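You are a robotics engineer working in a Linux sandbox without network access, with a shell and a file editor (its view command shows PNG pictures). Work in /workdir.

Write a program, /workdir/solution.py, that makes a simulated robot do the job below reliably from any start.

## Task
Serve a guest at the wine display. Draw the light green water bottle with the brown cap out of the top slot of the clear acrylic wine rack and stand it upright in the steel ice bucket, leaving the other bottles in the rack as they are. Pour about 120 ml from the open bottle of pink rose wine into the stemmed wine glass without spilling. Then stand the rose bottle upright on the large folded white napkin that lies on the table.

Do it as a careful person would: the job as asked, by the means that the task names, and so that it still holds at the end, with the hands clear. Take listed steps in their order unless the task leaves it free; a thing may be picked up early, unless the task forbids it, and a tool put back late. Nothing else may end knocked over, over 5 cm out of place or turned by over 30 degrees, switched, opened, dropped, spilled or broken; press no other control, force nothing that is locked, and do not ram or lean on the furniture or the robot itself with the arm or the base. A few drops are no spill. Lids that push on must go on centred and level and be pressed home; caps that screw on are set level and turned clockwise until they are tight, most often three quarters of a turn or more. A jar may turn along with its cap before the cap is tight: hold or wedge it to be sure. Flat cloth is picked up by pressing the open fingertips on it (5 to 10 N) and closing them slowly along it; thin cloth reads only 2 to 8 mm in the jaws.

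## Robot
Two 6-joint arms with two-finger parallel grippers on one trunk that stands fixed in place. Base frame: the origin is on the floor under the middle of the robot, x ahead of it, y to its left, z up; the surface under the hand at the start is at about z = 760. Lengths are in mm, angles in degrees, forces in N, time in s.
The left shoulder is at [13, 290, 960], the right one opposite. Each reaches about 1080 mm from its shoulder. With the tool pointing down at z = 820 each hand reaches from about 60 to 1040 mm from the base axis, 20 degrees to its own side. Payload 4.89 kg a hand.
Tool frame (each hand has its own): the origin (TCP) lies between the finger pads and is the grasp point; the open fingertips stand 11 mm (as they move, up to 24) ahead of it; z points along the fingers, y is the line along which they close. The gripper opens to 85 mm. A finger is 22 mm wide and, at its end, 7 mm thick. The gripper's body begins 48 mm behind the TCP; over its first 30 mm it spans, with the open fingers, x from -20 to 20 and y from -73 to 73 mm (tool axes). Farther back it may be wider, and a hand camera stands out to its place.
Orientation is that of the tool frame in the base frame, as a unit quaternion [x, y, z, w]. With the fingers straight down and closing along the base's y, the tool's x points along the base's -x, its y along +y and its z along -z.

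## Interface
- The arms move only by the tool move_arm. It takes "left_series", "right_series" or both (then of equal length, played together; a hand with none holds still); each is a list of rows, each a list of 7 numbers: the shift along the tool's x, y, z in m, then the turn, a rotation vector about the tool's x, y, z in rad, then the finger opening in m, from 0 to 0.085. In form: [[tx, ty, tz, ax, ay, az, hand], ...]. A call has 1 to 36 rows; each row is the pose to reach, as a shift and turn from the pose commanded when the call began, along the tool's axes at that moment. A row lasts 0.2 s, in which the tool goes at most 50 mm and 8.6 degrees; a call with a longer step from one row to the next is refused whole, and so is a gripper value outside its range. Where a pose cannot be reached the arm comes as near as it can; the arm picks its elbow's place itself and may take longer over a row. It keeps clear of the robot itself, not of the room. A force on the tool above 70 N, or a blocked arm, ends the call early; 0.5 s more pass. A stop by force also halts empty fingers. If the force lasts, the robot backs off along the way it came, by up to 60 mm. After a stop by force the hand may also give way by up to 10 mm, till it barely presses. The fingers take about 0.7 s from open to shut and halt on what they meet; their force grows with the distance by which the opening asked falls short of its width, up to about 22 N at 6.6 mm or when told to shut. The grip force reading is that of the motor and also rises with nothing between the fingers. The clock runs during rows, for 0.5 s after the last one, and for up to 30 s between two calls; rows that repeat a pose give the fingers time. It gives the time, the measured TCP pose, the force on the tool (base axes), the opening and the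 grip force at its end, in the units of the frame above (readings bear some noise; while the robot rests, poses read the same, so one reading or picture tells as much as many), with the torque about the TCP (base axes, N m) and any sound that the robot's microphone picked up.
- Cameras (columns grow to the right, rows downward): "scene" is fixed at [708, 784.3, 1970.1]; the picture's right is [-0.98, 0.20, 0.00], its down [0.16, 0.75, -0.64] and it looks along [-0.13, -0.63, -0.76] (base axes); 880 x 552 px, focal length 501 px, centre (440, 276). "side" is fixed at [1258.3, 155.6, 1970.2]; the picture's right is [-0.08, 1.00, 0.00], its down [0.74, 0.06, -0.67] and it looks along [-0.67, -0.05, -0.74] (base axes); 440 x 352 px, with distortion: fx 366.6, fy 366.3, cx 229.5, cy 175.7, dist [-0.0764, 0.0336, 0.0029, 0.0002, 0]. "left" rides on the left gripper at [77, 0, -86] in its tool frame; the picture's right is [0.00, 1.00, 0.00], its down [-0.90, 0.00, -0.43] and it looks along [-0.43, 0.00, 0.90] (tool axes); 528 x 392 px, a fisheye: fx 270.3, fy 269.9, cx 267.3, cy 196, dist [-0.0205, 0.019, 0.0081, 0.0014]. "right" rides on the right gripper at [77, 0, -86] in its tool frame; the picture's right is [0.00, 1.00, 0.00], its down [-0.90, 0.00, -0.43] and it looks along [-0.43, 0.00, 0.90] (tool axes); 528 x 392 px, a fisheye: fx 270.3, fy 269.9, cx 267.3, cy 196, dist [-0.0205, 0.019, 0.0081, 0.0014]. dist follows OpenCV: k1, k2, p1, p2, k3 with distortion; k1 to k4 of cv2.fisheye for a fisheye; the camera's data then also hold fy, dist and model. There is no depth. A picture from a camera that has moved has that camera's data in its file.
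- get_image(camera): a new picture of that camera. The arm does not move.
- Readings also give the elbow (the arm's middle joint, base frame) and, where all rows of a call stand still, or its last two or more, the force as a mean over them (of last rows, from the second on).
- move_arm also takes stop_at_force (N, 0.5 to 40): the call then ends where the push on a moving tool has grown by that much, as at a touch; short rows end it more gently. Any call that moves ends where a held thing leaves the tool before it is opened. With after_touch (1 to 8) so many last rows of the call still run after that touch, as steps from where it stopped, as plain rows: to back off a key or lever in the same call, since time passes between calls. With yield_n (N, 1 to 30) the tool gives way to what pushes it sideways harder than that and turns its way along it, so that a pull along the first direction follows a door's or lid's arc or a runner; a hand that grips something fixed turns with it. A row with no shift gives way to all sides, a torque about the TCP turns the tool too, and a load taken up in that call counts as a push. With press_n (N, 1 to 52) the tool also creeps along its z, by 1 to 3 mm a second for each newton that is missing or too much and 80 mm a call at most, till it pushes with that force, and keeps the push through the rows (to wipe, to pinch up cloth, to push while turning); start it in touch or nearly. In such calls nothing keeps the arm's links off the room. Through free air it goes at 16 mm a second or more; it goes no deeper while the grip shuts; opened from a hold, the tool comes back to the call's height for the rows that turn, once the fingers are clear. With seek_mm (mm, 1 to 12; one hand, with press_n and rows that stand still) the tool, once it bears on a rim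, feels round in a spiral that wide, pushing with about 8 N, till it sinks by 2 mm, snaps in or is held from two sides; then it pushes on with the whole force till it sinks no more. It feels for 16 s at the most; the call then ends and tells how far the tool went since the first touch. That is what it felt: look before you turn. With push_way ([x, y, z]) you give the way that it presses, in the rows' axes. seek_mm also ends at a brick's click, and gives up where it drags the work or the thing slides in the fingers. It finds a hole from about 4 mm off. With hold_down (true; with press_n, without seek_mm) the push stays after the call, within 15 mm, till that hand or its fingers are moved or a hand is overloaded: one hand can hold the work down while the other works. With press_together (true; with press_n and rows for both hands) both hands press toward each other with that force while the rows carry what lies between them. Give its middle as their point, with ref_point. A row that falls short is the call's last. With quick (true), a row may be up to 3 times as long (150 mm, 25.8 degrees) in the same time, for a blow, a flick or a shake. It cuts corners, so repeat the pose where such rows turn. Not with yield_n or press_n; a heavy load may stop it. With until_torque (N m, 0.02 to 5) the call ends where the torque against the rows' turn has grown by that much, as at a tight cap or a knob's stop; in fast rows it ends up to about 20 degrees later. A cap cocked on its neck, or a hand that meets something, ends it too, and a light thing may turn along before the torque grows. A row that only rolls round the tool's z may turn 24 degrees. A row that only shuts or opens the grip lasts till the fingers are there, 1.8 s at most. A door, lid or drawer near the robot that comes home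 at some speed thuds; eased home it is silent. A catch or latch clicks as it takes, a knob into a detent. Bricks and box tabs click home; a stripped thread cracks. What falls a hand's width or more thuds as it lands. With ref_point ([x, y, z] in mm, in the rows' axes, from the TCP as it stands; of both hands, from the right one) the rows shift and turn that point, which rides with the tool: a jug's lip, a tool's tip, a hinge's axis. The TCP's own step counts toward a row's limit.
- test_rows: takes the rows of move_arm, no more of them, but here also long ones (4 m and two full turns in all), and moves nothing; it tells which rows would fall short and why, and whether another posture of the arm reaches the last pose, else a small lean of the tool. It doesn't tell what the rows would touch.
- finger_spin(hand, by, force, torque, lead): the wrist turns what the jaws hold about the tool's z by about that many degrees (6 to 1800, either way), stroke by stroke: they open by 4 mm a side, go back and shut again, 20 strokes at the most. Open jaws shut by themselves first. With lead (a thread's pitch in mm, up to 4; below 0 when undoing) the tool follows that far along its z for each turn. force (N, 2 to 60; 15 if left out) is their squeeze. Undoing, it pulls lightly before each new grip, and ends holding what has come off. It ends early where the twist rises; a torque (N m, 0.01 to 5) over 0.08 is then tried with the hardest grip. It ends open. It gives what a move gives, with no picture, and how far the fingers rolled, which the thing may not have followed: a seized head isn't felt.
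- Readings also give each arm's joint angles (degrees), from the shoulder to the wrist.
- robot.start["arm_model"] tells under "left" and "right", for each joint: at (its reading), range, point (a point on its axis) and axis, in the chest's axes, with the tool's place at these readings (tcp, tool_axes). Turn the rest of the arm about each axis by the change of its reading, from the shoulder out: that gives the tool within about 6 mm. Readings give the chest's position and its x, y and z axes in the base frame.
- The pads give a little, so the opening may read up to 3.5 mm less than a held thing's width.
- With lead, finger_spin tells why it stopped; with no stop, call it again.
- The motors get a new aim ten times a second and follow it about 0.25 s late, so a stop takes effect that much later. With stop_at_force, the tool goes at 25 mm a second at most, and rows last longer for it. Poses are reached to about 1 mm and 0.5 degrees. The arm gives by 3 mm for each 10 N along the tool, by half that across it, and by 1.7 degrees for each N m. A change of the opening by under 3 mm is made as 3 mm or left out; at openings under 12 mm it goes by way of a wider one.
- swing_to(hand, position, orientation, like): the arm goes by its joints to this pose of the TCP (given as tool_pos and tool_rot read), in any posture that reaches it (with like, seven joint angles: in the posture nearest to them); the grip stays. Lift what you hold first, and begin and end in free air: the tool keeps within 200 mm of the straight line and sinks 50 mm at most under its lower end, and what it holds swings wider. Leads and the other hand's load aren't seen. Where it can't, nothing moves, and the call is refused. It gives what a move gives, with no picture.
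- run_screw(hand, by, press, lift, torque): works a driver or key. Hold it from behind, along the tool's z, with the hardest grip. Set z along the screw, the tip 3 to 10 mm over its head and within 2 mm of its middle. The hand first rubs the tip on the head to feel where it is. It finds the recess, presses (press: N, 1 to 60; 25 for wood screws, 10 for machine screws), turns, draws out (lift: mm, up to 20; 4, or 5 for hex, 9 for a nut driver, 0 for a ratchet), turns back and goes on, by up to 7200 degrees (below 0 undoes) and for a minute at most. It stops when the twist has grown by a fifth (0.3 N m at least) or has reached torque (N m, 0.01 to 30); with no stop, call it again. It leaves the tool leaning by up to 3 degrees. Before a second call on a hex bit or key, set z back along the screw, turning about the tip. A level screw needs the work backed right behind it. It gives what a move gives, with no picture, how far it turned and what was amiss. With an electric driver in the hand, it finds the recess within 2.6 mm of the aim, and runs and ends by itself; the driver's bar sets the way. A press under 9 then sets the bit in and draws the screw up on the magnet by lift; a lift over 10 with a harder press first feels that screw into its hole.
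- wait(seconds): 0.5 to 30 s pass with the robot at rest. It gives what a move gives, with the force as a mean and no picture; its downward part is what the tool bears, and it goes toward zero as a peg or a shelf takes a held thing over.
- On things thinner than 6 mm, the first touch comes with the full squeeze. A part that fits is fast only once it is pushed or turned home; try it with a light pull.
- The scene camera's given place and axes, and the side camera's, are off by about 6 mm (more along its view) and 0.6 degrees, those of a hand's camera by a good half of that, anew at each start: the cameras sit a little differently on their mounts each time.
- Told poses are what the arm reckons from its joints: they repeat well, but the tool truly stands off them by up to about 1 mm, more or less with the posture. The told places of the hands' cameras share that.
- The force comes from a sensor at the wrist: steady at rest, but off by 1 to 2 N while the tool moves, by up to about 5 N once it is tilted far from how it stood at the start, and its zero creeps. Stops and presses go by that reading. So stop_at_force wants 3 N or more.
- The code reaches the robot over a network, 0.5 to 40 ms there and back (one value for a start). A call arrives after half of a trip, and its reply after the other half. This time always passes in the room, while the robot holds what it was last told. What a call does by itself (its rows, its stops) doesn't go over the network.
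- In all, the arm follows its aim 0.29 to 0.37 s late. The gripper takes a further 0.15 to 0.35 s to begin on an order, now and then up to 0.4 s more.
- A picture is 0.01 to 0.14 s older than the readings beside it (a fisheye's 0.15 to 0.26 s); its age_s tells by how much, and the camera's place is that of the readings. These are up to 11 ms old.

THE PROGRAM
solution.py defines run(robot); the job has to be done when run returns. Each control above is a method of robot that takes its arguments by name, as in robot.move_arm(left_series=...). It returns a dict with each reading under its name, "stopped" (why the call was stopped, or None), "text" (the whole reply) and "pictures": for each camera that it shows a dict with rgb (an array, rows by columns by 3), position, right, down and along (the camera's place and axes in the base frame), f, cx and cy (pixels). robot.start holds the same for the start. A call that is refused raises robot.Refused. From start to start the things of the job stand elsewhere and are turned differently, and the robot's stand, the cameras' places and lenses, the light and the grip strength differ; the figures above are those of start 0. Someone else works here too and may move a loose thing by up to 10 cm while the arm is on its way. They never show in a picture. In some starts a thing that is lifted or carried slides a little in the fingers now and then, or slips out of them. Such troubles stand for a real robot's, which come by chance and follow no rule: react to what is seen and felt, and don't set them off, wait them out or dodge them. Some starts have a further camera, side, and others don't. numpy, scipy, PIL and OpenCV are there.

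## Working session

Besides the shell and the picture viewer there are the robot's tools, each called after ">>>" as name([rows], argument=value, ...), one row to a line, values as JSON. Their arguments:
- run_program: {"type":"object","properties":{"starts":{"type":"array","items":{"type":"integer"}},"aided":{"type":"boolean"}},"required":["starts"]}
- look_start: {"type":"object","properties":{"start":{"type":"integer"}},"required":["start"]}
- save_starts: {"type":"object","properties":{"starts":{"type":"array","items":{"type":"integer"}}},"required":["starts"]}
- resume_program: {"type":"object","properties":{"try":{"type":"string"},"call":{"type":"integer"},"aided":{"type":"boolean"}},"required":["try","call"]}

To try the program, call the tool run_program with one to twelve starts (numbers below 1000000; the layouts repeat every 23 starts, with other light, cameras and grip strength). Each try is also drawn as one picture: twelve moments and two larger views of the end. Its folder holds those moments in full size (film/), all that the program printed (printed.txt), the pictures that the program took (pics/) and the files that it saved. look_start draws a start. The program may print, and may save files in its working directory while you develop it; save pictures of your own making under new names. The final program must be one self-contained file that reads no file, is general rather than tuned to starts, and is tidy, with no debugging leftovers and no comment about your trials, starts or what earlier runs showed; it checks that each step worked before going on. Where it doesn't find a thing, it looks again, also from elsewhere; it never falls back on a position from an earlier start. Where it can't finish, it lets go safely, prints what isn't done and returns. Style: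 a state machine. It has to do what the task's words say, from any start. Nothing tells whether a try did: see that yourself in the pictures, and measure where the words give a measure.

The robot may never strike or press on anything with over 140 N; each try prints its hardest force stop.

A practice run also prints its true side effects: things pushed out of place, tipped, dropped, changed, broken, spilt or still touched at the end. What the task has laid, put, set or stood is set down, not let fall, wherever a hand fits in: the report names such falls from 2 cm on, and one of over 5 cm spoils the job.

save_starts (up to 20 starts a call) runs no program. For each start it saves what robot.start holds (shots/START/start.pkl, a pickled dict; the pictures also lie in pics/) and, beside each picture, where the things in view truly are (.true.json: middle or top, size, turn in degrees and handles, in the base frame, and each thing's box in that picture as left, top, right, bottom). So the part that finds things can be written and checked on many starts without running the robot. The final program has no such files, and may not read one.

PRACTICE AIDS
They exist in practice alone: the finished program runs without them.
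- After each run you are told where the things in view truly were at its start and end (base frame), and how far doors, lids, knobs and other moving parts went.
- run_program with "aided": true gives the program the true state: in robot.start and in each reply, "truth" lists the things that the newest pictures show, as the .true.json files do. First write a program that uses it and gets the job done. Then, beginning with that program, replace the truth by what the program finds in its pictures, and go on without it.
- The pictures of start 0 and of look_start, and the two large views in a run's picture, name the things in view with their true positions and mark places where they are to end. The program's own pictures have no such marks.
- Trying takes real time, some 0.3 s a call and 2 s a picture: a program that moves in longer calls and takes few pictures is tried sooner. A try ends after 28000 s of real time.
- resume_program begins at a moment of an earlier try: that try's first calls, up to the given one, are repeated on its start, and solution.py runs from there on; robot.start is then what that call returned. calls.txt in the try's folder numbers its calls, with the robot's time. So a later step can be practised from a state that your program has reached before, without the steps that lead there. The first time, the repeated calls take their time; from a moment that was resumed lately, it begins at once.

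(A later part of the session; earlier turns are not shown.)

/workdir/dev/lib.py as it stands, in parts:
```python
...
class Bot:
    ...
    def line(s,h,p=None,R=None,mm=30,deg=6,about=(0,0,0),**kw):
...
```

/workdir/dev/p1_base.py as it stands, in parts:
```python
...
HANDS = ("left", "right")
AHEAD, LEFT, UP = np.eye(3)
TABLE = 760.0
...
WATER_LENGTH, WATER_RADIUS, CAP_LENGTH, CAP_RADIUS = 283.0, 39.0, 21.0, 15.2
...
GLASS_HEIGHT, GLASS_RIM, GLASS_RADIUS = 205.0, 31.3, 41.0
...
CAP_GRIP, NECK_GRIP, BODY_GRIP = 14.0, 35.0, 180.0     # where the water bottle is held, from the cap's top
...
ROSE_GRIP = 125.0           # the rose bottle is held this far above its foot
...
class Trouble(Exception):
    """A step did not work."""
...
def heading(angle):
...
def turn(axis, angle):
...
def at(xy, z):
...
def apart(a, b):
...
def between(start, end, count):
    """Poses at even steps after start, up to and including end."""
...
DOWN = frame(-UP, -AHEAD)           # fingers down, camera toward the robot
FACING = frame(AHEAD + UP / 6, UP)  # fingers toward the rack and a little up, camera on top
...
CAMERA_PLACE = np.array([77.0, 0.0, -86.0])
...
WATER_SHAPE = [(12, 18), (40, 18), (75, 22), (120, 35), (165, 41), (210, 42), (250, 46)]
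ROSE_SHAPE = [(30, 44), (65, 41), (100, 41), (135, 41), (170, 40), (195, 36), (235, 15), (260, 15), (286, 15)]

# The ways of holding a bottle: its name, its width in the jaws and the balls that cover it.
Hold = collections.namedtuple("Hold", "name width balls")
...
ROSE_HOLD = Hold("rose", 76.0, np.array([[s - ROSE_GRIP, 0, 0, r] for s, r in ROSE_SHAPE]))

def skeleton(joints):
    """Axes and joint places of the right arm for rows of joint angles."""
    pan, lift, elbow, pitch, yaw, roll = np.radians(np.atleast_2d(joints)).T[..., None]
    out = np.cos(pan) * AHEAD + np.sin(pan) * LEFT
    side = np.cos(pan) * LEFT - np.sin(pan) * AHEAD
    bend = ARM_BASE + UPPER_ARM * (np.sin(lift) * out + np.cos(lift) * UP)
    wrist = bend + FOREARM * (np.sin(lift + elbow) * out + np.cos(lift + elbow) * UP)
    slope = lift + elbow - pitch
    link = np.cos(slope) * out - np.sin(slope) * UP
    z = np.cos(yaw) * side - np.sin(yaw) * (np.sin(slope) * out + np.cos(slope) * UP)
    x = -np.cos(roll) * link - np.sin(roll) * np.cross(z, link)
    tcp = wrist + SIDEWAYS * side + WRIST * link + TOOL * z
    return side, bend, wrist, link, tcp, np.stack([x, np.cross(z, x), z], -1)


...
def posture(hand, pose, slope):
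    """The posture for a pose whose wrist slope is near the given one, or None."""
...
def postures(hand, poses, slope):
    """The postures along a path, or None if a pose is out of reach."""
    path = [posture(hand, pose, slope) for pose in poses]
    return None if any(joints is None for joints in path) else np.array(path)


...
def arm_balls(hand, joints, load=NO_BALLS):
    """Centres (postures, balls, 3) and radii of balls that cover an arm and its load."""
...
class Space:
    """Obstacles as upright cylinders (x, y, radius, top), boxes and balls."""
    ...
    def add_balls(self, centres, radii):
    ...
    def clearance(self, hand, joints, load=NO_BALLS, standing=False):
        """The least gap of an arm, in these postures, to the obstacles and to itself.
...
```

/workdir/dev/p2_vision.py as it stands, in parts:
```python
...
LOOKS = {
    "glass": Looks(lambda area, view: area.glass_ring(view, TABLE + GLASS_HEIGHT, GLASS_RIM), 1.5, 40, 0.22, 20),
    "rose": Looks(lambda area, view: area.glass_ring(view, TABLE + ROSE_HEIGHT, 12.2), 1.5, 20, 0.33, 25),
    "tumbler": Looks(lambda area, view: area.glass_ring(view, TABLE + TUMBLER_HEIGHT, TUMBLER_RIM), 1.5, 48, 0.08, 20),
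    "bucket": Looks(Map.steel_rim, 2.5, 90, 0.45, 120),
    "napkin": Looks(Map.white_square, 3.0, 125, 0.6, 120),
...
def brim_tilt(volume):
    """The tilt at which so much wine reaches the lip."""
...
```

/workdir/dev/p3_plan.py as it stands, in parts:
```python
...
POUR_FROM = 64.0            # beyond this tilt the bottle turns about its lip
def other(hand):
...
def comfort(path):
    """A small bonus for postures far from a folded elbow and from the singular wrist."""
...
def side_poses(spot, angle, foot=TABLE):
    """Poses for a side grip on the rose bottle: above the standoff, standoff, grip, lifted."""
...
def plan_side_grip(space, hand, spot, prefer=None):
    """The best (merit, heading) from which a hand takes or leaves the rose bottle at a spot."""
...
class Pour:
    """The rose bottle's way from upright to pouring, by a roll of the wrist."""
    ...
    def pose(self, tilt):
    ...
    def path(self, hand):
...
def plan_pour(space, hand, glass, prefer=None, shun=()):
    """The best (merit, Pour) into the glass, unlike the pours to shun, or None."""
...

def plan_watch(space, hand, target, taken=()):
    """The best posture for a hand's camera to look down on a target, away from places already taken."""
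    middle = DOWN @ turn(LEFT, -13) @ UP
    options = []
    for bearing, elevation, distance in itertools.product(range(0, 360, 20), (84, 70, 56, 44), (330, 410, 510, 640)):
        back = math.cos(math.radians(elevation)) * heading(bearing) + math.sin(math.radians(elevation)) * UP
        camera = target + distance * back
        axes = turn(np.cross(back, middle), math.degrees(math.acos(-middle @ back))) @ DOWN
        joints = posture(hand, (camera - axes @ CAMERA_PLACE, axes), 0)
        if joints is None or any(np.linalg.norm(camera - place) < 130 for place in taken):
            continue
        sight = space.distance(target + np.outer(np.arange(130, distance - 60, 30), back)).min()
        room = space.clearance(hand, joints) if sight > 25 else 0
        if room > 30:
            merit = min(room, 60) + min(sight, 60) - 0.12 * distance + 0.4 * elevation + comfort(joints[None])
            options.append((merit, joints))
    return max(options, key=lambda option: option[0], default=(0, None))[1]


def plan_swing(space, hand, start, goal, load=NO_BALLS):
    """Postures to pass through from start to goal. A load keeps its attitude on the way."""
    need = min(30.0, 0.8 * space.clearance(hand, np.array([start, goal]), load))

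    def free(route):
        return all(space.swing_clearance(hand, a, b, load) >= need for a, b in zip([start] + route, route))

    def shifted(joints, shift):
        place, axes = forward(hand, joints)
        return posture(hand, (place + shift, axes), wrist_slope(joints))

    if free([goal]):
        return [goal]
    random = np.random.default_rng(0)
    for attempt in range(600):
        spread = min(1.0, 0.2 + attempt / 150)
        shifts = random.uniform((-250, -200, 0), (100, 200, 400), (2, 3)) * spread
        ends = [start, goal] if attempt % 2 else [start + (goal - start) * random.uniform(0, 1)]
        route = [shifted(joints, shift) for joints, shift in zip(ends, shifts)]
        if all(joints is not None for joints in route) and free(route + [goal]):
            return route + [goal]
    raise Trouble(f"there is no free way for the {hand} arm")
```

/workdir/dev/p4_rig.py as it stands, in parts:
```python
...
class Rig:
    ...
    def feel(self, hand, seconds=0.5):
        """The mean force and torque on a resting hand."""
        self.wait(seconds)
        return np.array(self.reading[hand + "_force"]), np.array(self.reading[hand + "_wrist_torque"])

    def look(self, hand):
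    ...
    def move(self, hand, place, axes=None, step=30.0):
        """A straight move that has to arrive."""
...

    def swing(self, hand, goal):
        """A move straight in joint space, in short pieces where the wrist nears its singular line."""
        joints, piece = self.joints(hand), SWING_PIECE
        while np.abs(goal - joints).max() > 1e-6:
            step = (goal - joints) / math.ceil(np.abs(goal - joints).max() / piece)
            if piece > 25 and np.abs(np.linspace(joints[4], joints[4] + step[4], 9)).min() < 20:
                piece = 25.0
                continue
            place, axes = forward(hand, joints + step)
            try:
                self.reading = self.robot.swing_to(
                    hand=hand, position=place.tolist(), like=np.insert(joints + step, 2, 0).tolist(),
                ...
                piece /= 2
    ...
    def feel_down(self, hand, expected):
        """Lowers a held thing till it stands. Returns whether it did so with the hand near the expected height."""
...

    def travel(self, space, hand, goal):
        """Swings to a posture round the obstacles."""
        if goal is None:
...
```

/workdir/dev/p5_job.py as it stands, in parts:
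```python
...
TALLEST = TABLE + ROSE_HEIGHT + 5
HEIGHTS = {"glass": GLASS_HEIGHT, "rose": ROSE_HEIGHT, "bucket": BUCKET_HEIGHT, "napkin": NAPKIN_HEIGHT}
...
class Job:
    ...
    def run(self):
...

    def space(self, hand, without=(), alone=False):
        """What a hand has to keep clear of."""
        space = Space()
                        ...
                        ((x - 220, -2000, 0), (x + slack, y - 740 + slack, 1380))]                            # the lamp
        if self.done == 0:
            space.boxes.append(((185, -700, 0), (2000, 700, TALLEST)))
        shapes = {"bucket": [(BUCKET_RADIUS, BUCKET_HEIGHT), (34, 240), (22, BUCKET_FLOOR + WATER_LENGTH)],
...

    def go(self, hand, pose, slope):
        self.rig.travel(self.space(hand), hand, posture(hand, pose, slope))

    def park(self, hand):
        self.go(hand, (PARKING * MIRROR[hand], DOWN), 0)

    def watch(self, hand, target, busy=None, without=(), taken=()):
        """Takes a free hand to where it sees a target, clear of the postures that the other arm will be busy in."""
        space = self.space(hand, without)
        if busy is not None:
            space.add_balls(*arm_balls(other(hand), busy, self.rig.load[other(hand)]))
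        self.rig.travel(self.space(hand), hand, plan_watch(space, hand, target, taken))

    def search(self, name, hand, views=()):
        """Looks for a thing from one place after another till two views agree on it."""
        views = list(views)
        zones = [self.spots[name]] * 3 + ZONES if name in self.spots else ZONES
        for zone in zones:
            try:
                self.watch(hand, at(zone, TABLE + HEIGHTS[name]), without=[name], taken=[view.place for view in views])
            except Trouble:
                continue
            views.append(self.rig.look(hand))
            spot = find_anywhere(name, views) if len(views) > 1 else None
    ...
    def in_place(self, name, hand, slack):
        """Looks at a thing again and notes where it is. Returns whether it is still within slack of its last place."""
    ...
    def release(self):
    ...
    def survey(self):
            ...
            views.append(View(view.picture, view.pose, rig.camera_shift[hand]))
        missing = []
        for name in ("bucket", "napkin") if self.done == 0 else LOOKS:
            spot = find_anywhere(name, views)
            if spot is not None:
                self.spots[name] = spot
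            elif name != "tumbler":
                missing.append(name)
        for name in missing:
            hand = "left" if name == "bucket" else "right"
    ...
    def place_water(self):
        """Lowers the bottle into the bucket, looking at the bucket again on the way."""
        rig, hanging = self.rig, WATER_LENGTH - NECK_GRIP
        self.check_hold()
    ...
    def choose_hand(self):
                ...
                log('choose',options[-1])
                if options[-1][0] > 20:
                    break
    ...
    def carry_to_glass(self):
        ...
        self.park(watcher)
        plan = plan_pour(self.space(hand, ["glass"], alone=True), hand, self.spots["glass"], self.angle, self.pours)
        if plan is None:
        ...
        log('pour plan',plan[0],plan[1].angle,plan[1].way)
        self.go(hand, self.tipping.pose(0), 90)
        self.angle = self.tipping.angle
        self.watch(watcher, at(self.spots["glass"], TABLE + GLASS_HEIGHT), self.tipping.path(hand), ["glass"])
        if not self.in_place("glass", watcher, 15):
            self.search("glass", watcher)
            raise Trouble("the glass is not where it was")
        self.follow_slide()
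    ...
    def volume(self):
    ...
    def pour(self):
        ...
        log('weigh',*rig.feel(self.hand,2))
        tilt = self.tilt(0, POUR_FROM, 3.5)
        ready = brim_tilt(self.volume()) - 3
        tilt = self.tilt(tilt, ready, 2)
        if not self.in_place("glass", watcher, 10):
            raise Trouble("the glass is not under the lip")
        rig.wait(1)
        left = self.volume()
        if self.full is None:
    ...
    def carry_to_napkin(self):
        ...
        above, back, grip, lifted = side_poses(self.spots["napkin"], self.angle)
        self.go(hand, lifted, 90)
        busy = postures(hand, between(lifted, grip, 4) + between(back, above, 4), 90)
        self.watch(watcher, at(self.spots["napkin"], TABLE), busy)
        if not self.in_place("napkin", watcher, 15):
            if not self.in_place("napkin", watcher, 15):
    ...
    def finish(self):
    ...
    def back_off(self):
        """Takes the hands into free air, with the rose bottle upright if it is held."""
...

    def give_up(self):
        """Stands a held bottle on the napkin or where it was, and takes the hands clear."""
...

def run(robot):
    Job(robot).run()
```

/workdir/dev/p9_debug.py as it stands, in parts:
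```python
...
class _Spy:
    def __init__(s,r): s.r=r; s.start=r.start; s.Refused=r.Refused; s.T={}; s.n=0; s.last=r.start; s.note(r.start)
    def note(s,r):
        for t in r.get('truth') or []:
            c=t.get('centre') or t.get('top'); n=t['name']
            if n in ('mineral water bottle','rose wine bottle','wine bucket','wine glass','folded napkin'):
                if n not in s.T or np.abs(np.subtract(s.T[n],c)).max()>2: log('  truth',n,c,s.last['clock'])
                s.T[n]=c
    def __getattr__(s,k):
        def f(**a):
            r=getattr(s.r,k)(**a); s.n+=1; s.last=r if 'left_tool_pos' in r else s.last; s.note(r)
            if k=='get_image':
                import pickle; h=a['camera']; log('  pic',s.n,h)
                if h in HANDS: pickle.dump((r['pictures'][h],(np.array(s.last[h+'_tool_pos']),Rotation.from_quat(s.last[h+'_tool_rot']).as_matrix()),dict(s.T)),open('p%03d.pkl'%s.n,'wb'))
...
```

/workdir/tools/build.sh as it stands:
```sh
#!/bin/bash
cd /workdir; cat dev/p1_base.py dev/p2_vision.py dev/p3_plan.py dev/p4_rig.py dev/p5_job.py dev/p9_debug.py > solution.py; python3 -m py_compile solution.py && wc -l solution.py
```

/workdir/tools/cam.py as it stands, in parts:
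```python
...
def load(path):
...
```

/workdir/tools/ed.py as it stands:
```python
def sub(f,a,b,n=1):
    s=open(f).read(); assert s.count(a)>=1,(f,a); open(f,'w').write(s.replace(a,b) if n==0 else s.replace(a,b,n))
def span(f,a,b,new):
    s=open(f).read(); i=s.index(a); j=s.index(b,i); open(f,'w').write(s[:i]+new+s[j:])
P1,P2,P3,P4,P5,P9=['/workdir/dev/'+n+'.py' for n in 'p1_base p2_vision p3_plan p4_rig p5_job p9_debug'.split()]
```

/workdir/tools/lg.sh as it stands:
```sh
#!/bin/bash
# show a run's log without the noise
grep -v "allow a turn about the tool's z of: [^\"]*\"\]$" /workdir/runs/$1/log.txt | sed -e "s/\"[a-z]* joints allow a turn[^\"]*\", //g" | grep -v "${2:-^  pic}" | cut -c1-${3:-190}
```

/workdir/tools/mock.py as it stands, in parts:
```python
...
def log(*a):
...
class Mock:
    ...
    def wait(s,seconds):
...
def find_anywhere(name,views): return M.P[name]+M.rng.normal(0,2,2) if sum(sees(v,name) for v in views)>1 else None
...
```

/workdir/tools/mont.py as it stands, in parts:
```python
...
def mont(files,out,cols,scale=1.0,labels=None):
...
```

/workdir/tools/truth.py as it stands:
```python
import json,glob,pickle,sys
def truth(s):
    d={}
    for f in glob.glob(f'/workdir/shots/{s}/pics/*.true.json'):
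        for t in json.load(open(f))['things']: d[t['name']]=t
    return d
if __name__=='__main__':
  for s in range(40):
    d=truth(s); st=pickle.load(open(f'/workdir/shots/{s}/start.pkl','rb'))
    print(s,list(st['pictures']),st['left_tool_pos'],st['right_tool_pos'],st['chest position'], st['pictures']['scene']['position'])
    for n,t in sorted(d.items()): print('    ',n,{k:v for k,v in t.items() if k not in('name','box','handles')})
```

```bash
cd /workdir; tools/lg.sh 013_start0 "^  pic\|^tilt" | head -190
```

```text
  truth mineral water bottle [846.0, -3.0, 1203.0] 0.00
  truth wine bucket [404.0, 431.0, 764.0] 0.00
  truth rose wine bottle [287.0, 174.0, 908.0] 0.00
  truth wine glass [527.0, -45.0, 862.0] 0.00
  truth folded napkin [340.0, -276.0, 763.0] 0.00
STATE survey 0.00
shift left [-2.27  0.13  1.4 ]
shift right [ 1.73 -1.73 -2.87]
anywhere bucket 0.89 0.30 [405. 435.]
anywhere napkin 0.90 0.51 [ 339. -271.]
STATE find_water 2.40
spot 0.80 0.34 [ 748.   -6. 1202.]
cap 1.33 0 [ 716.89   -1.56 1202.  ]
cap 1.57 0 [ 708.     -4.67 1202.  ]
cap 1.58 0 [ 707.44   -4.67 1202.  ]
STATE draw_water 21.00
take left 31.70 22.10 [0.2 5.2 3.7] [ 0.1   0.48 -0.47]
  truth mineral water bottle [691.0, -4.0, 1203.0] 30.60
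drawn [1.2 4.  3.3] [ 0.26  0.47 -0.31] 31.70
STATE take_body 31.60
tare [-1.1 -1.6 -0.7] [ 0.31 -0.21 -0.13]
take right 76.50 21.90 [0.8 2.  3.6] [ 0.28 -0.34 -0.21]
  truth mineral water bottle [690.0, -1.0, 1199.0] 46.80
STATE turn_water 48.60
  truth mineral water bottle [606.0, -2.0, 1197.0] 61.90
out [-1.1 -1.2 -5.7] [ 0.31 -0.2  -0.12] 76.80
  truth mineral water bottle [496.0, -3.0, 1239.0] 64.70
  truth mineral water bottle [338.0, 33.0, 1236.0] 68.10
upright [ -0.2  -2.2 -12.1] [ 0.3   0.05 -0.11] 76.50
STATE hand_over 69.10
cap 1.39 0 [ 332.67   39.67 1378.56]
cap 1.41 0 [ 333.     39.33 1378.11]
take left 32.80 21.80 [ 0.2 -4.4  1.5] [-0.52  0.23 -0.15]
  truth mineral water bottle [338.0, 38.0, 1232.0] 82.70
hanging [-0.1 -0.3 -5.3] [0.07 0.07 0.  ] 32.80
STATE place_water 85.50
  truth mineral water bottle [431.0, 245.0, 1242.0] 89.90
  truth mineral water bottle [409.0, 435.0, 1245.0] 91.50
near bucket 0.57 [401.25 435.  ]
  truth mineral water bottle [405.0, 435.0, 1129.0] 93.10
near bucket 0.50 [401.25 433.75]
  truth mineral water bottle [404.0, 433.0, 917.0] 103.20
  truth mineral water bottle [404.0, 433.0, 905.0] 106.80
  stopped 71 stopped in row 16 (left hand): the force on the tool changed by as much as was asked; the commanded pose now lies on the row's line, as far along as the tool got
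  text 71 ["stopped in row 16 (left hand): the force on the tool changed by as much as was asked; the commanded pose now lies on the row's line, as far along as the tool got"]
down [ 401.9  433.7 1014.1] [0.0, -0.5, -8.5]
  truth mineral water bottle [407.0, 432.0, 904.0] 108.40
STATE check_water 108.40
cap 1.18 0 [ 408.58  433.08 1047.  ]
STATE survey 111.30
shift left [-2.    0.13  1.13]
shift right [ 1.6  -1.27 -2.33]
anywhere glass 0.60 0.07 [526.  -43.5]
anywhere rose 0.78 0.13 [288.  174.5]
anywhere tumbler 0.20 0.09 [ 579.5 -405.5]
anywhere bucket 0.76 0.30 [405. 435.]
anywhere napkin 0.91 0.51 [ 342. -271.]
STATE reach_rose 116.70
choose (18.000000000000114, 'right', 50)
choose (18.0, 'left', 160)
refused it found no way there; nothing moved [ 45.97  -2.48  79.81  14.81 -38.44   2.96] [  8.61  -2.17  12.68  -3.22 -32.38  -1.48]
refused it found no way there; nothing moved [ 45.97  -2.48  79.81  14.81 -38.44   2.96] [  5.74  -1.44   8.45  -2.15 -21.58  -0.99]
near rose 0.80 [286.5  173.75]
STATE grip_rose 135.10
foot 0.60 [ -0.8   -0.8  179.13]
level 0.78 178.25
tare [-0.6 -0.4  1.2] [-0.01  0.04 -0.09]
take right 75.50 21.30 [-1.3  0.2  1.9] [-0.13  0.16 -0.19]
STATE lift_rose 156.40
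  truth rose wine bottle [287.0, 174.0, 938.0] 157.80
weigh [ -0.3  -0.1 -10.1] [-0.01  0.05 -0.1 ]
  truth rose wine bottle [287.0, 174.0, 1248.0] 163.50
STATE carry_to_glass 163.50
pour plan 43.37 48 1
  truth rose wine bottle [405.0, 68.0, 1248.0] 165.90
near glass 0.50 [527.5  -41.25]
level 0.34 169.00
slide 169.00 178.25
STATE pour 167.80
  truth rose wine bottle [413.0, 65.0, 1248.0] 168.70
weigh [-0.6  0.1 -9.6] [-0.07  0.11 -0.13]
  truth rose wine bottle [428.0, 51.0, 945.0] 175.60
  truth rose wine bottle [423.0, 55.0, 969.0] 177.70
near glass 0.11 [527.5 -43.5]
TROUBLE pour the glass is not under the lip 177.70
STATE recover 177.70
  truth rose wine bottle [413.0, 65.0, 1248.0] 184.10
STATE carry_to_glass 184.10
pour plan 43.43 48 1
  truth rose wine bottle [406.0, 70.0, 1248.0] 186.80
near glass 0.47 [526.75 -42.  ]
level 0.32 177.25
slide 177.25 178.25
STATE pour 188.80
  truth rose wine bottle [412.0, 64.0, 1249.0] 189.60
weigh [-0.7  0.2 -9.6] [-0.06  0.12 -0.14]
  truth rose wine bottle [428.0, 50.0, 945.0] 196.50
  truth rose wine bottle [423.0, 54.0, 969.0] 198.60
near glass 0.01 [522.25 -50.25]
TROUBLE pour the glass is not under the lip 198.60
STATE recover 198.60
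  truth rose wine bottle [413.0, 63.0, 1249.0] 205.10
STATE carry_to_glass 205.10
pour plan 43.43 48 1
  truth rose wine bottle [405.0, 70.0, 1248.0] 207.70
near glass 0.44 [527.5 -43.5]
level 0.34 188.25
slide 188.25 178.25
STATE pour 209.50
  truth rose wine bottle [413.0, 62.0, 1248.0] 210.40
weigh [-0.6  0.3 -9.8] [-0.05  0.1  -0.15]
  truth rose wine bottle [428.0, 48.0, 946.0] 217.30
  truth rose wine bottle [424.0, 52.0, 968.0] 219.40
near glass 0.00 [526.75 -42.  ]
TROUBLE pour the glass is not under the lip 219.40
STATE recover 219.40
  truth rose wine bottle [414.0, 62.0, 1249.0] 225.80
STATE carry_to_glass 225.80
pour plan 43.43 48 1
  truth rose wine bottle [407.0, 68.0, 1248.0] 228.50
near glass 0.44 [528.25 -45.75]
level 0.30 189.00
slide 189.00 178.25
STATE pour 230.30
  truth rose wine bottle [414.0, 60.0, 1249.0] 231.20
weigh [-0.6  0.  -9.8] [-0.06  0.11 -0.13]
  truth rose wine bottle [429.0, 45.0, 946.0] 238.10
  truth rose wine bottle [425.0, 51.0, 968.0] 240.10
near glass 0.02 [522.25 -50.25]
TROUBLE pour the glass is not under the lip 240.10
STATE recover 240.10
  truth rose wine bottle [415.0, 59.0, 1248.0] 246.60
STATE carry_to_glass 246.60
pour plan 43.43 48 1
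  truth rose wine bottle [407.0, 66.0, 1248.0] 249.20
near glass 0.40 [526.75 -45.  ]
level 0.31 189.00
slide 189.00 178.25
STATE pour 251.10
  truth rose wine bottle [413.0, 60.0, 1249.0] 251.90
weigh [-0.6  0.1 -9.5] [-0.07  0.13 -0.14]
  truth rose wine bottle [428.0, 46.0, 946.0] 258.80
  truth rose wine bottle [423.0, 51.0, 969.0] 261.10
near glass 0.10 [526.75 -42.  ]
TROUBLE pour the glass is not under the lip 261.10
STATE give_up 261.10
  truth rose wine bottle [413.0, 60.0, 1248.0] 267.60
  truth rose wine bottle [424.0, 48.0, 1402.0] 270.80
  truth rose wine bottle [413.0, 11.0, 1434.0] 272.10
  truth rose wine bottle [403.0, -45.0, 1435.0] 273.30
  truth rose wine bottle [403.0, -122.0, 1415.0] 274.50
  truth rose wine bottle [406.0, -289.0, 1391.0] 275.90
  truth rose wine bottle [367.0, -490.0, 1428.0] 277.40
wall 419.78
```

```bash
cd /workdir; grep -n "pic \|STATE" runs/013_start0/log.txt | sed -n 1,70p | awk '{printf "%s ", $0} END{print ""}' | cut -c1-1800; cat > tools/pk.py <<'E'
# montage of saved pictures: pk.py run cols scale n1 n2 ...
import sys,pickle; sys.path.insert(0,'/workdir/tools')
from mont import mont
r,cols,scale=sys.argv[1],int(sys.argv[2]),float(sys.argv[3])
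mont([pickle.load(open(f'/workdir/runs/{r}/p{int(n):03d}.pkl','rb'))[0]['rgb'][...,::-1] for n in sys.argv[4:]],'/workdir/v/a.png',cols,scale,sys.argv[4:])
E
```

```text
6:STATE survey 0.00 7:  pic 3 left 9:  pic 4 right 13:STATE find_water 2.40 14:  pic 14 left 18:  pic 16 left 21:  pic 18 left 23:STATE draw_water 21.00 30:  pic 24 left 31:STATE take_body 31.60 32:  pic 27 right 34:  pic 29 right 42:STATE turn_water 48.60 51:STATE hand_over 69.10 53:  pic 51 left 56:  pic 53 left 66:  pic 61 left 67:STATE place_water 85.50 70:  pic 66 left 74:  pic 68 left 85:STATE check_water 108.40 87:  pic 74 left 90:STATE survey 111.30 91:  pic 80 left 93:  pic 81 right 100:STATE reach_rose 116.70 106:  pic 93 right 108:STATE grip_rose 135.10 111:  pic 96 right 115:  pic 99 right 120:STATE lift_rose 156.40 126:STATE carry_to_glass 163.50 129:  pic 109 left 131:  pic 110 right 134:STATE pour 167.80 140:  pic 114 right 144:  pic 116 left 147:STATE recover 177.70 151:STATE carry_to_glass 184.10 154:  pic 122 left 156:  pic 123 right 159:STATE pour 188.80 165:  pic 127 right 169:  pic 129 left 172:STATE recover 198.60 176:STATE carry_to_glass 205.10 179:  pic 135 left 181:  pic 136 right 184:STATE pour 209.50 190:  pic 140 right 194:  pic 142 left 197:STATE recover 219.40 201:STATE carry_to_glass 225.80 204:  pic 148 left 206:  pic 149 right 209:STATE pour 230.30 215:  pic 153 right 219:  pic 155 left 222:STATE recover 240.10 226:STATE carry_to_glass 246.60 229:  pic 161 left 231:  pic 162 right 234:STATE pour 251.10 240:  pic 166 right 244:  pic 168 left 247:STATE give_up 261.10 
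```

```bash
cd /workdir; python3 tools/pk.py 013_start0 3 0.9 24 29 53 68 74 99 109 110 116
```

```text
(no output)
```

View /workdir/v/a.png

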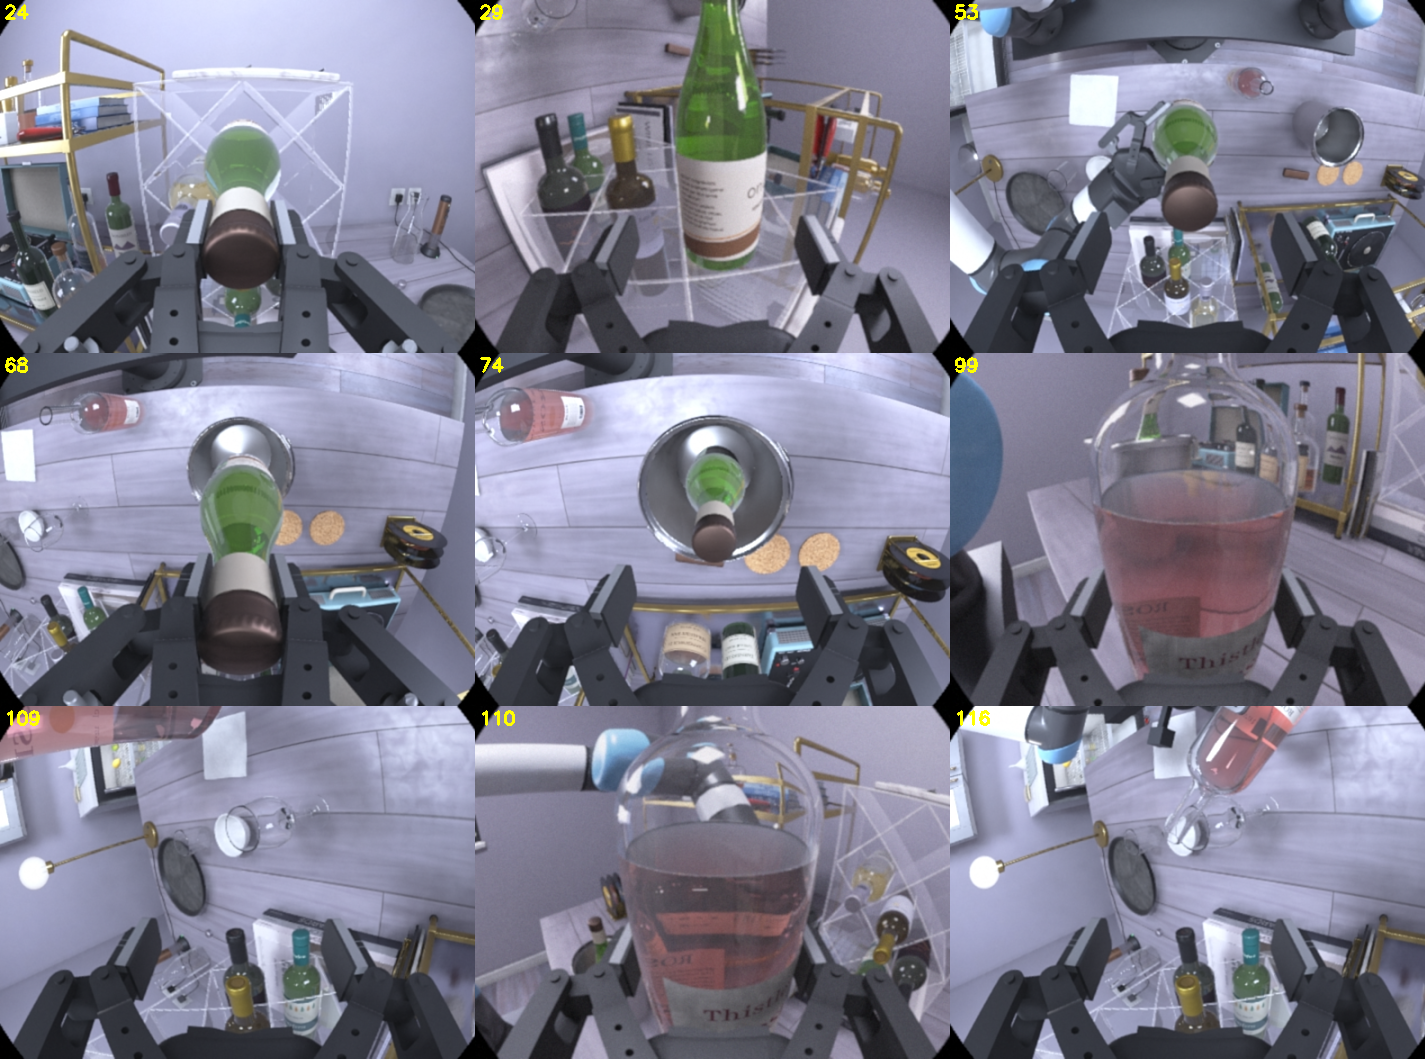

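```bash
cd /workdir; python3 - <<'E'
exec(open('tools/ed.py').read())
span(P3,'def plan_watch(','def plan_swing(','''def plan_watch(space, hand, target, taken=()):
    """Postures, the best first, in which a hand's camera looks down on a target, away from places already taken."""
    options = []
    for bearing, elevation, distance, spin in itertools.product(
            range(0, 360, 20), (84, 70, 57, 45), (330, 410, 510, 640), (0, -50, 50)):
        back = math.cos(math.radians(elevation)) * heading(bearing) + math.sin(math.radians(elevation)) * UP
        camera, level = target + distance * back, turn(UP, spin) @ DOWN
        middle = level @ turn(LEFT, -13) @ UP
        axes = turn(np.cross(back, middle), math.degrees(math.acos(-middle @ back))) @ level
        joints = posture(hand, (camera - axes @ CAMERA_PLACE, axes), 0)
        if joints is None or any(np.linalg.norm(camera - place) < 130 for place in taken):
            continue
        sight = space.distance(target + np.outer(np.arange(110, distance - 60, 30), back)).min()
        room = space.clearance(hand, joints) if sight > 15 else 0
        if room > 25:
            merit = min(room, 60) + min(sight, 60) - 0.12 * distance + 0.4 * elevation - 0.05 * abs(spin)
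            options.append((merit + comfort(joints[None]), joints))
    return [joints for _, joints in sorted(options, key=lambda option: -option[0])]


''')
span(P5,'    def watch(self','    def search(self','''    def watch(self, hand, target, busy=None, without=(), taken=()):
        """Takes a free hand to where it sees a target, clear of the postures that the other arm will be busy in."""
        space = self.space(hand, without, alone=busy is not None)
        if busy is not None:
            space.add_balls(*arm_balls(other(hand), busy, self.rig.load[other(hand)]))
        around = self.space(hand)
        options = [joints for joints in plan_watch(space, hand, target, taken) if around.clearance(hand, joints) > 25]
        log('watch',len(options))
        for joints in options[:12]:
            route = plan_swing(around, hand, self.rig.joints(hand), joints)
            if route:
                return self.rig.swing(hand, route)
        raise Trouble(f"the {hand} hand has no place to look from")

''')
sub(P3,'''    """Postures to pass through from start to goal. A load keeps its attitude on the way."""''','''    """Postures to pass through from start to goal, or None. A load keeps its attitude on the way."""''')
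sub(P3,'''    raise Trouble(f"there is no free way for the {hand} arm")
''','''    return None
''')
span(P4,'    def swing(self, hand, goal):','        joints, piece = self.joints','''    def swing(self, hand, route):
        for joints in route:
            self.swing_straight(hand, joints)

    def swing_straight(self, hand, goal):
        """A move straight in joint space, in short pieces where the wrist nears its singular line."""
''')
s=open(P4).read(); open(P4,'w').write(s[:s.index('\n    def travel(')])
span(P5,'    def go(self','    def park(self','''    def go(self, hand, pose, slope):
        """Swings a hand to a pose, round the obstacles."""
        rig, goal = self.rig, posture(hand, pose, slope)
        route = None if goal is None else plan_swing(self.space(hand), hand, rig.joints(hand), goal, rig.load[hand])
        if route is None:
            raise Trouble(f"there is no free way for the {hand} arm")
        rig.swing(hand, route)

''')
sub(P5,'if options[-1][0] > 20:','if options[-1][0] > 15:')
sub(P5,'''        self.go(hand, self.tipping.pose(0), 90)
        self.angle = self.tipping.angle
        self.watch(watcher, at(self.spots["glass"], TABLE + GLASS_HEIGHT), self.tipping.path(hand), ["glass"])
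''','''        self.watch(watcher, at(self.spots["glass"], TABLE + GLASS_HEIGHT), self.tipping.path(hand), ["glass"])
        self.go(hand, self.tipping.pose(0), 90)
        self.angle = self.tipping.angle
''')
sub(P5,'''        self.go(hand, lifted, 90)
        busy = postures(hand, between(lifted, grip, 4) + between(back, above, 4), 90)
        self.watch(watcher, at(self.spots["napkin"], TABLE), busy)
''','''        busy = postures(hand, [lifted] + between(lifted, grip, 4) + between(back, above, 4), 90)
        self.watch(watcher, at(self.spots["napkin"], TABLE), busy)
        self.go(hand, lifted, 90)
''')
sub(P5,'''        tilt = self.tilt(0, POUR_FROM, 3.5)
        ready = brim_tilt(self.volume()) - 3
        tilt = self.tilt(tilt, ready, 2)
        if not self.in_place("glass", watcher, 10):
            raise Trouble("the glass is not under the lip")
        rig.wait(1)
''','''        tilt = self.tilt(0, 50, 3.5)
        if not self.in_place("glass", watcher, 10):
            raise Trouble("the glass is not under the lip")
        tilt = self.tilt(tilt, POUR_FROM, 3.5)
        rig.look(watcher)
        ready = brim_tilt(self.volume()) - 3
        tilt = self.tilt(tilt, ready, 2)
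        rig.look(watcher)
        rig.wait(1)
''')
span(P9,'    def note(s,r):','    def __getattr__','''    def note(s,r):
        for t in r.get('truth') or []:
            c=t.get('centre') or t.get('top'); n=t['name']
            if n in ('mineral water bottle','rose wine bottle','wine bucket','wine glass','folded napkin'):
                held=[h for h in HANDS if 'bottle' in n and 20<s.last[h+'_gripper_width']<80 and np.linalg.norm(np.subtract(c,s.last[h+'_tool_pos']))<150]
                if held:
                    h=held[-1]; R=Rotation.from_quat(s.last[h+'_tool_rot']).as_matrix(); rel=R.T@np.subtract(c,s.last[h+'_tool_pos'])
                    if s.rel is None or np.abs(s.rel-rel).max()>2.5: log('  HELD',n,h,rel,'tilt',t.get('tilt'),s.n,s.last['clock']); s.rel=rel
                elif n not in s.T or np.abs(np.subtract(s.T[n],c)).max()>2.5: log('  truth' if n not in s.T or 'bottle' in n else '  MOVED',n,c,s.n,s.last['clock'],[np.round(s.last[h+'_tool_pos']) for h in HANDS] if n in s.T else '')
                s.T[n]=c
''')
sub(P9,'s.n=0;','s.n=0; s.rel=None;')
E
for s in $(seq 0 22); do timeout 60 python3 tools/mock.py $s | cut -c1-260; done
```

```text
0 ok 120 right (1, 'take_body', 'right') t 243 calls 150 pics 58 cpu 5  []
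1 ok 121 right (1, 'take_body', 'right') t 227 calls 142 pics 58 cpu 11  []
2 ok 114 right (1, 'take_body', 'right') t 234 calls 146 pics 59 cpu 4  []
3 ok 111 right (1, 'take_body', 'right') t 216 calls 135 pics 56 cpu 4  []
4 ok 117 right (1, 'take_body', 'right') t 230 calls 143 pics 57 cpu 4  []
5 ok 120 right (1, 'take_body', 'right') t 241 calls 149 pics 61 cpu 5  []
6 ok 118 left (1, 'take_body', 'right') t 239 calls 152 pics 66 cpu 4  []
7 ok 127 right (1, 'take_body', 'right') t 216 calls 137 pics 59 cpu 4  []
8 ok 120 right (1, 'take_body', 'right') t 261 calls 164 pics 66 cpu 11  []
9 ok 117 right (1, 'take_body', 'right') t 231 calls 143 pics 56 cpu 3  []
10 ok 117 right (1, 'take_body', 'right') t 235 calls 145 pics 57 cpu 3  []
11 ok 117 right (1, 'take_body', 'right') t 229 calls 141 pics 59 cpu 5  []
12 ok 120 right (1, 'take_body', 'right') t 251 calls 158 pics 65 cpu 6  []
13 ok 127 right (1, 'take_body', 'right') t 223 calls 140 pics 58 cpu 3  []
14 ok 120 right (1, 'take_body', 'right') t 236 calls 146 pics 57 cpu 19  []
15 ok 113 right (1, 'take_body', 'right') t 243 calls 149 pics 56 cpu 4  []
16 ok 109 right (1, 'take_body', 'right') t 240 calls 148 pics 59 cpu 5  []
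17 ok 124 right (1, 'take_body', 'right') t 236 calls 148 pics 60 cpu 5  []
18 FAIL 0 right (1, 'take_body', 'right') t 161 calls 98 pics 19 cpu 4  ['carry_to_glass: the left hand has no place to look from', 'carry_to_glass: the left hand has no place to look from', 'carry_to_glass: the left hand has no place to look from', 'carry_to_
19 ok 118 right (1, 'take_body', 'right') t 253 calls 155 pics 58 cpu 4  []
20 ok 127 right (1, 'take_body', 'right') t 251 calls 155 pics 60 cpu 4  []
22 ok 118 right (1, 'take_body', 'right') t 213 calls 134 pics 57 cpu 3  []
```

```bash
cd /workdir; python3 tools/mock.py -v 18 | grep -v STATE | head -5; python3 - <<'E'
exec(open('/workdir/tools/data.py').read())
for s in range(23):
    if s==21: continue
    d=truth(s); print(s,*[(n[:6],[int(v) for v in (d[n].get('centre') or d[n].get('top'))[:2]]) for n in ('mineral water bottle','wine bucket','rose wine bottle','wine glass','folded napkin')])
E
```

```text
    choose (18.0, 'right', 25)
    pour plan 43.39639160229362 24 1
carry_to_glass: the left hand has no place to look from
    pour plan 43.39639160229362 24 1
carry_to_glass: the left hand has no place to look from
0 ('minera', [846, -3]) ('wine b', [404, 431]) ('rose w', [287, 174]) ('wine g', [527, -45]) ('folded', [340, -276])
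1 ('minera', [846, 47]) ('wine b', [504, 252]) ('rose w', [418, 19]) ('wine g', [574, 58]) ('folded', [372, -360])
2 ('minera', [796, -3]) ('wine b', [433, 176]) ('rose w', [227, 72]) ('wine g', [512, -57]) ('folded', [322, -143])
3 ('minera', [846, -3]) ('wine b', [475, 161]) ('rose w', [308, -38]) ('wine g', [517, -18]) ('folded', [382, -295])
4 ('minera', [846, -53]) ('wine b', [430, 239]) ('rose w', [483, 42]) ('wine g', [624, -104]) ('folded', [355, -189])
5 ('minera', [846, -103]) ('wine b', [327, 293]) ('rose w', [361, -121]) ('wine g', [658, 8]) ('folded', [371, -325])
6 ('minera', [896, -53]) ('wine b', [426, 37]) ('rose w', [606, 3]) ('wine g', [601, -134]) ('folded', [387, -232])
7 ('minera', [846, -53]) ('wine b', [358, 285]) ('rose w', [280, -21]) ('wine g', [576, -31]) ('folded', [366, -261])
8 ('minera', [846, -3]) ('wine b', [441, 357]) ('rose w', [298, 65]) ('wine g', [620, 8]) ('folded', [341, -408])
9 ('minera', [846, -3]) ('wine b', [424, 317]) ('rose w', [562, -21]) ('wine g', [517, 94]) ('folded', [321, -219])
10 ('minera', [896, -53]) ('wine b', [505, 172]) ('rose w', [417, -21]) ('wine g', [596, -3]) ('folded', [390, -416])
11 ('minera', [846, -203]) ('wine b', [328, 260]) ('rose w', [312, -128]) ('wine g', [648, -174]) ('folded', [388, -470])
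12 ('minera', [796, 47]) ('wine b', [523, 177]) ('rose w', [233, 210]) ('wine g', [504, -36]) ('folded', [330, -195])
13 ('minera', [846, -3]) ('wine b', [433, 336]) ('rose w', [430, -97]) ('wine g', [622, -89]) ('folded', [318, -288])
14 ('minera', [846, 47]) ('wine b', [539, 274]) ('rose w', [361, 93]) ('wine g', [520, 79]) ('folded', [320, -167])
15 ('minera', [796, -3]) ('wine b', [417, 209]) ('rose w', [301, 27]) ('wine g', [534, -106]) ('folded', [306, -374])
16 ('minera', [846, -3]) ('wine b', [383, 274]) ('rose w', [399, 58]) ('wine g', [636, -3]) ('folded', [359, -232])
17 ('minera', [846, -3]) ('wine b', [381, 223]) ('rose w', [579, 81]) ('wine g', [587, -119]) ('folded', [376, -297])
18 ('minera', [846, -103]) ('wine b', [429, 200]) ('rose w', [368, -13]) ('wine g', [578, -239]) ('folded', [392, -331])
19 ('minera', [796, -3]) ('wine b', [435, 59]) ('rose w', [274, 46]) ('wine g', [323, -127]) ('folded', [306, -421])
20 ('minera', [846, -3]) ('wine b', [540, 205]) ('rose w', [302, 92]) ('wine g', [517, -92]) ('folded', [374, -424])
22 ('minera', [846, -3]) ('wine b', [486, 233]) ('rose w', [317, -9]) ('wine g', [593, -38]) ('folded', [339, -278])
```

```bash
cd /workdir; cat > /tmp/w.py <<'E'
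exec(open('/workdir/tools/data.py').read())
x,y=704.5,-103
def mk():
    s=Space(); s.boxes+=[((x+88,y-185,0),(2000,y+185,1335)),((x-14,y-95,0),(2000,y+95,1147)),((x-8,y+195,0),(2000,2000,1620))]; s.cylinders+=[(429,200,86,950),(429,200,22,1047)]; return s
g=np.array([578,-239.]); p=Pour(g,24,1); print(p.pose(0)[0],p.path('right'))
space=mk().add_balls(*arm_balls('right',p.path('right'),ROSE_HOLD.balls)); target=at(g,965); hand='left'
for bearing, elevation, distance, spin in itertools.product(range(0, 360, 20), (84, 70, 57, 45,35), (330, 410, 510, 640), (0, -50, 50)):
        back = math.cos(math.radians(elevation)) * heading(bearing) + math.sin(math.radians(elevation)) * UP
        camera, level = target + distance * back, turn(UP, spin) @ DOWN
        middle = level @ turn(LEFT, -13) @ UP
        axes = turn(np.cross(back, middle), math.degrees(math.acos(-middle @ back))) @ level
        joints = posture(hand, (camera - axes @ CAMERA_PLACE, axes), 0)
        if joints is None: continue
        sight = space.distance(target + np.outer(np.arange(110, distance - 60, 30), back)).min()
        room = space.clearance(hand, joints)
        if sight>-10 and room>0: print(bearing,elevation,distance,spin,round(sight),round(room),joints)
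E
python3 /tmp/w.py | head -40
```

```text
[ 511.   -88.4 1225. ] [[ 21.2 -12.2 109.6   7.4 -87.2   0. ]
 [ 21.2  -9.8 118.7  19.  -87.2  16. ]
 [ 21.2  -4.7 126.4  31.6 -87.2  32. ]
 [ 21.2   1.  131.   41.9 -87.2  44. ]
 [ 21.2   7.1 134.   51.  -87.2  54. ]
 [ 21.2  14.3 136.1  60.4 -87.2  64. ]
 [ 23.3   8.6 133.7  52.2 -89.3  80. ]
 [ 22.9   2.3 131.   43.3 -88.9  96. ]]
80 70 330 50 7 12 [24.3 36.1 44.4 81.4 58.2 72.1]
80 70 410 50 7 13 [22.2 38.6 28.3 66.6 58.2 69.7]
100 70 510 50 -5 28 [21.6 31.3 25.6 63.1 60.8 69.6]
100 57 410 0 -1 15 [21.4 26.4 50.6 81.6 58.1 15.2]
100 57 410 50 -1 15 [16.1 15.6 74.4 99.4 48.9 63.5]
100 57 510 0 -1 22 [17.3 25.5 38.3 65.7 57.9 10.3]
100 57 510 50 -1 55 [11.3 12.1 65.4 82.6 48.3 57.1]
100 57 640 50 -1 67 [ 4.3 13.7 44.3 56.8 48.  47.7]
100 45 330 0 -5 18 [ 19.   22.3  75.9 107.8  47.8  12.2]
100 45 330 50 -5 13 [ 14.2  17.8  93.4 125.7  38.   62.5]
100 45 410 0 -5 27 [14.4 16.4 74.5 96.3 47.2  6. ]
100 45 410 50 -5 55 [  9.   10.5  92.3 110.5  37.   54.1]
100 45 510 0 -5 39 [ 8.  11.5 68.8 79.8 47.  -2.7]
100 45 510 -50 -5 33 [ 14.6  10.   65.9  85.1  57.2 -37.6]
100 45 510 50 -5 67 [ 1.7  4.2 86.5 88.8 36.6 42. ]
100 45 640 0 -5 55 [ -1.4  10.4  53.7  55.   47.8 -15.3]
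100 45 640 -50 -5 81 [  5.2   8.1  52.   63.1  56.2 -48.9]
100 45 640 50 -5 81 [-8.6  2.1 71.8 58.5 38.2 25.1]
100 35 330 0 -6 23 [ 14.6  19.5  88.7 119.4  38.6   6.9]
100 35 330 50 -6 21 [ 10.3  19.2 102.9 137.8  28.2  58.5]
100 35 410 0 -6 36 [  8.7  12.3  89.3 105.2  37.8  -2.5]
100 35 410 -50 -6 2 [ 14.4   8.7  88.3 111.7  48.4 -36.1]
100 35 410 50 -6 50 [  3.7  10.2 103.6 117.2  27.1  44.6]
100 35 510 0 -6 50 [  0.5   5.9  85.6  84.6  38.  -15.9]
100 35 510 -50 -6 73 [  6.    1.5  85.9  94.5  46.8 -47.3]
100 35 510 50 -6 75 [-5.2  2.4 98.9 87.5 27.9 25.2]
100 35 640 0 -6 68 [-11.3   3.   74.2  56.4  40.9 -34. ]
100 35 640 -50 -6 81 [ -6.6  -2.8  75.9  68.4  46.5 -64.6]
100 35 640 50 -6 81 [-17.8  -0.2  86.1  52.2  33.1   2.4]
120 70 510 50 -9 3 [26.3 22.2 40.  75.6 66.5 74.7]
160 70 510 50 14 5 [40.4 27.1 29.6 74.9 83.9 87.1]
160 57 410 -50 3 6 [ 53.8  31.1  40.2  86.1 106.9   5.2]
```

```bash
cd /workdir; python3 - <<'E'
exec(open('tools/ed.py').read())
span(P1,'# The ways of holding a bottle','\n\ndef skeleton','''# The ways of holding a bottle: its name, its width in the jaws, how far its foot is and the balls that cover it.
Hold = collections.namedtuple("Hold", "name width foot balls")
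BY_CAP = Hold("water", 32.0, WATER_LENGTH - CAP_GRIP, np.array([[*FACING[0] * (s - CAP_GRIP), r] for s, r in WATER_SHAPE]))
BY_BODY = Hold("water", 77.0, WATER_LENGTH - BODY_GRIP, np.array([[BODY_GRIP - s, 0, 0, r] for s, r in WATER_SHAPE]))
BY_NECK = Hold("water", 32.0, WATER_LENGTH - NECK_GRIP, np.array([[0, 0, s - NECK_GRIP, r] for s, r in WATER_SHAPE]))
ROSE_HOLD = Hold("rose", 76.0, ROSE_GRIP, np.array([[s - ROSE_GRIP, 0, 0, r] for s, r in ROSE_SHAPE]))
''')
sub(P4,'''        return np.array(self.reading[hand + "_force"]), np.array(self.reading[hand + "_wrist_torque"])''','''        return np.array(self.reading[hand + "_force"]), np.array(self.reading.get(hand + "_mean force",0)), np.array(self.reading[hand + "_wrist_torque"])''')
sub(P5,'def space(self, hand, without=(), alone=False):\n        """What a hand has to keep clear of."""','def space(self, hand, without=(), alone=False, low=False):\n        """What a hand has to keep clear of. With the water bottle, it keeps above everything on the table."""')
sub(P5,'        if self.done == 0:\n            space.boxes','        if self.done == 0 and not low:\n            space.boxes')
sub(P5,'''                return self.rig.swing(hand, route)
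        raise Trouble(f"the {hand} hand has no place to look from")
''','''                self.rig.swing(hand, route)
                return True
        return False
''')
sub(P5,'''"""Takes a free hand to where it sees a target, clear of the postures that the other arm will be busy in."""''','''"""Takes a free hand to where it sees a target, clear of the postures that the other arm will be busy in.

        Returns whether there is such a place.
        """''')
span(P5,'            try:\n                self.watch(hand, at(zone','            views.append(self.rig.look(hand))','''            if not self.watch(hand, at(zone, TABLE + HEIGHTS[name]), without=[name], taken=[view.place for view in views]):
                continue
''')
span(P5,'        missing = []\n','        for name in missing:','''        missing = []
        for name in LOOKS:
            spot = find_anywhere(name, views)
            if spot is not None:
                self.spots[name] = spot
            elif name == "bucket" or self.done and name != "tumbler":
                missing.append(name)
''')
span(P5,'        plan = plan_pour(self.space(hand, ["glass"], alone=True), hand, self.spots["glass"], self.angle, self.pours)','        self.go(hand, self.tipping.pose(0), 90)','''        glass, shun = self.spots["glass"], list(self.pours)
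        while True:
            plan = plan_pour(self.space(hand, ["glass"], alone=True), hand, glass, self.angle, shun)
            if plan is None:
                raise Trouble("there is no room to pour")
            log('pour plan',plan[0],plan[1].angle,plan[1].way)
            if self.watch(watcher, at(glass, TABLE + GLASS_HEIGHT), plan[1].path(hand), ["glass"]):
                break
            shun.append(plan[1])
        self.tipping = plan[1]
''')
sub(P5,'''        self.watch(watcher, at(self.spots["napkin"], TABLE), busy)
''','''        if not self.watch(watcher, at(self.spots["napkin"], TABLE), busy):
            raise Trouble("there is no place from which to see the napkin")
''')
sub(P5,'rig, hanging = self.rig, WATER_LENGTH - NECK_GRIP','rig, hanging = self.rig, BY_NECK.foot')
span(P5,'    def give_up(self):','\n\ndef run(robot)','''    def put_down(self):
        """Stands the held bottle on the napkin or on a free spot near the table's front."""
        rig, hand, foot = self.rig, self.hand, self.hold.foot
        space = self.space(hand, low=True)
        front = [np.array([self.rack[0] - 350, y]) for y in range(-450, 451, 50)]
        for spot in [self.spots.get("napkin", front[0])] + sorted(front, key=lambda spot: apart(spot, rig.aim[hand][0])):
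            if self.hold is BY_NECK:
                above, slope = (at(spot, TALLEST + foot + 45), DOWN), 0
            else:
                plan = plan_side_grip(space, hand, spot)
                above, slope = plan and side_poses(spot, plan[1])[3], 90
            if above is None or posture(hand, above, slope) is None or space.distance(at(spot, TABLE + 130)) < 70:
                continue
            self.go(hand, above, slope)
            if rig.feel_down(hand, TABLE + foot):
                self.release()
                return
            rig.move(hand, above[0])
        raise Trouble("there is no safe place for the bottle")

    def give_up(self):
        """Leaves a held bottle where it is safe, and takes the hands clear."""
        self.back_off()
        if self.hold is BY_CAP:
            self.rig.move("left", self.rack + CAP_GRIP * AHEAD, step=10)
            self.release()
        elif self.hold:
            self.park(other(self.hand))
            self.put_down()
        self.back_off()
        return self.finish()
''')
E
for s in 18 0 6; do timeout 60 python3 tools/mock.py $s | cut -c1-260; done; tools/build.sh
```

```text
18 ok 118 right (1, 'take_body', 'right') t 252 calls 154 pics 58 cpu 3  []
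0 ok 122 right (1, 'take_body', 'right') t 248 calls 153 pics 59 cpu 4  []
6 FAIL 0 left (-50, 'give_up', 'left') t 221 calls 126 pics 19 cpu 9  ['carry_to_glass: there is no free way for the left arm', 'carry_to_glass: there is no free way for the left arm', 'carry_to_glass: there is no free way for the left arm', 'carry_to_glass: t
1339 solution.py
```

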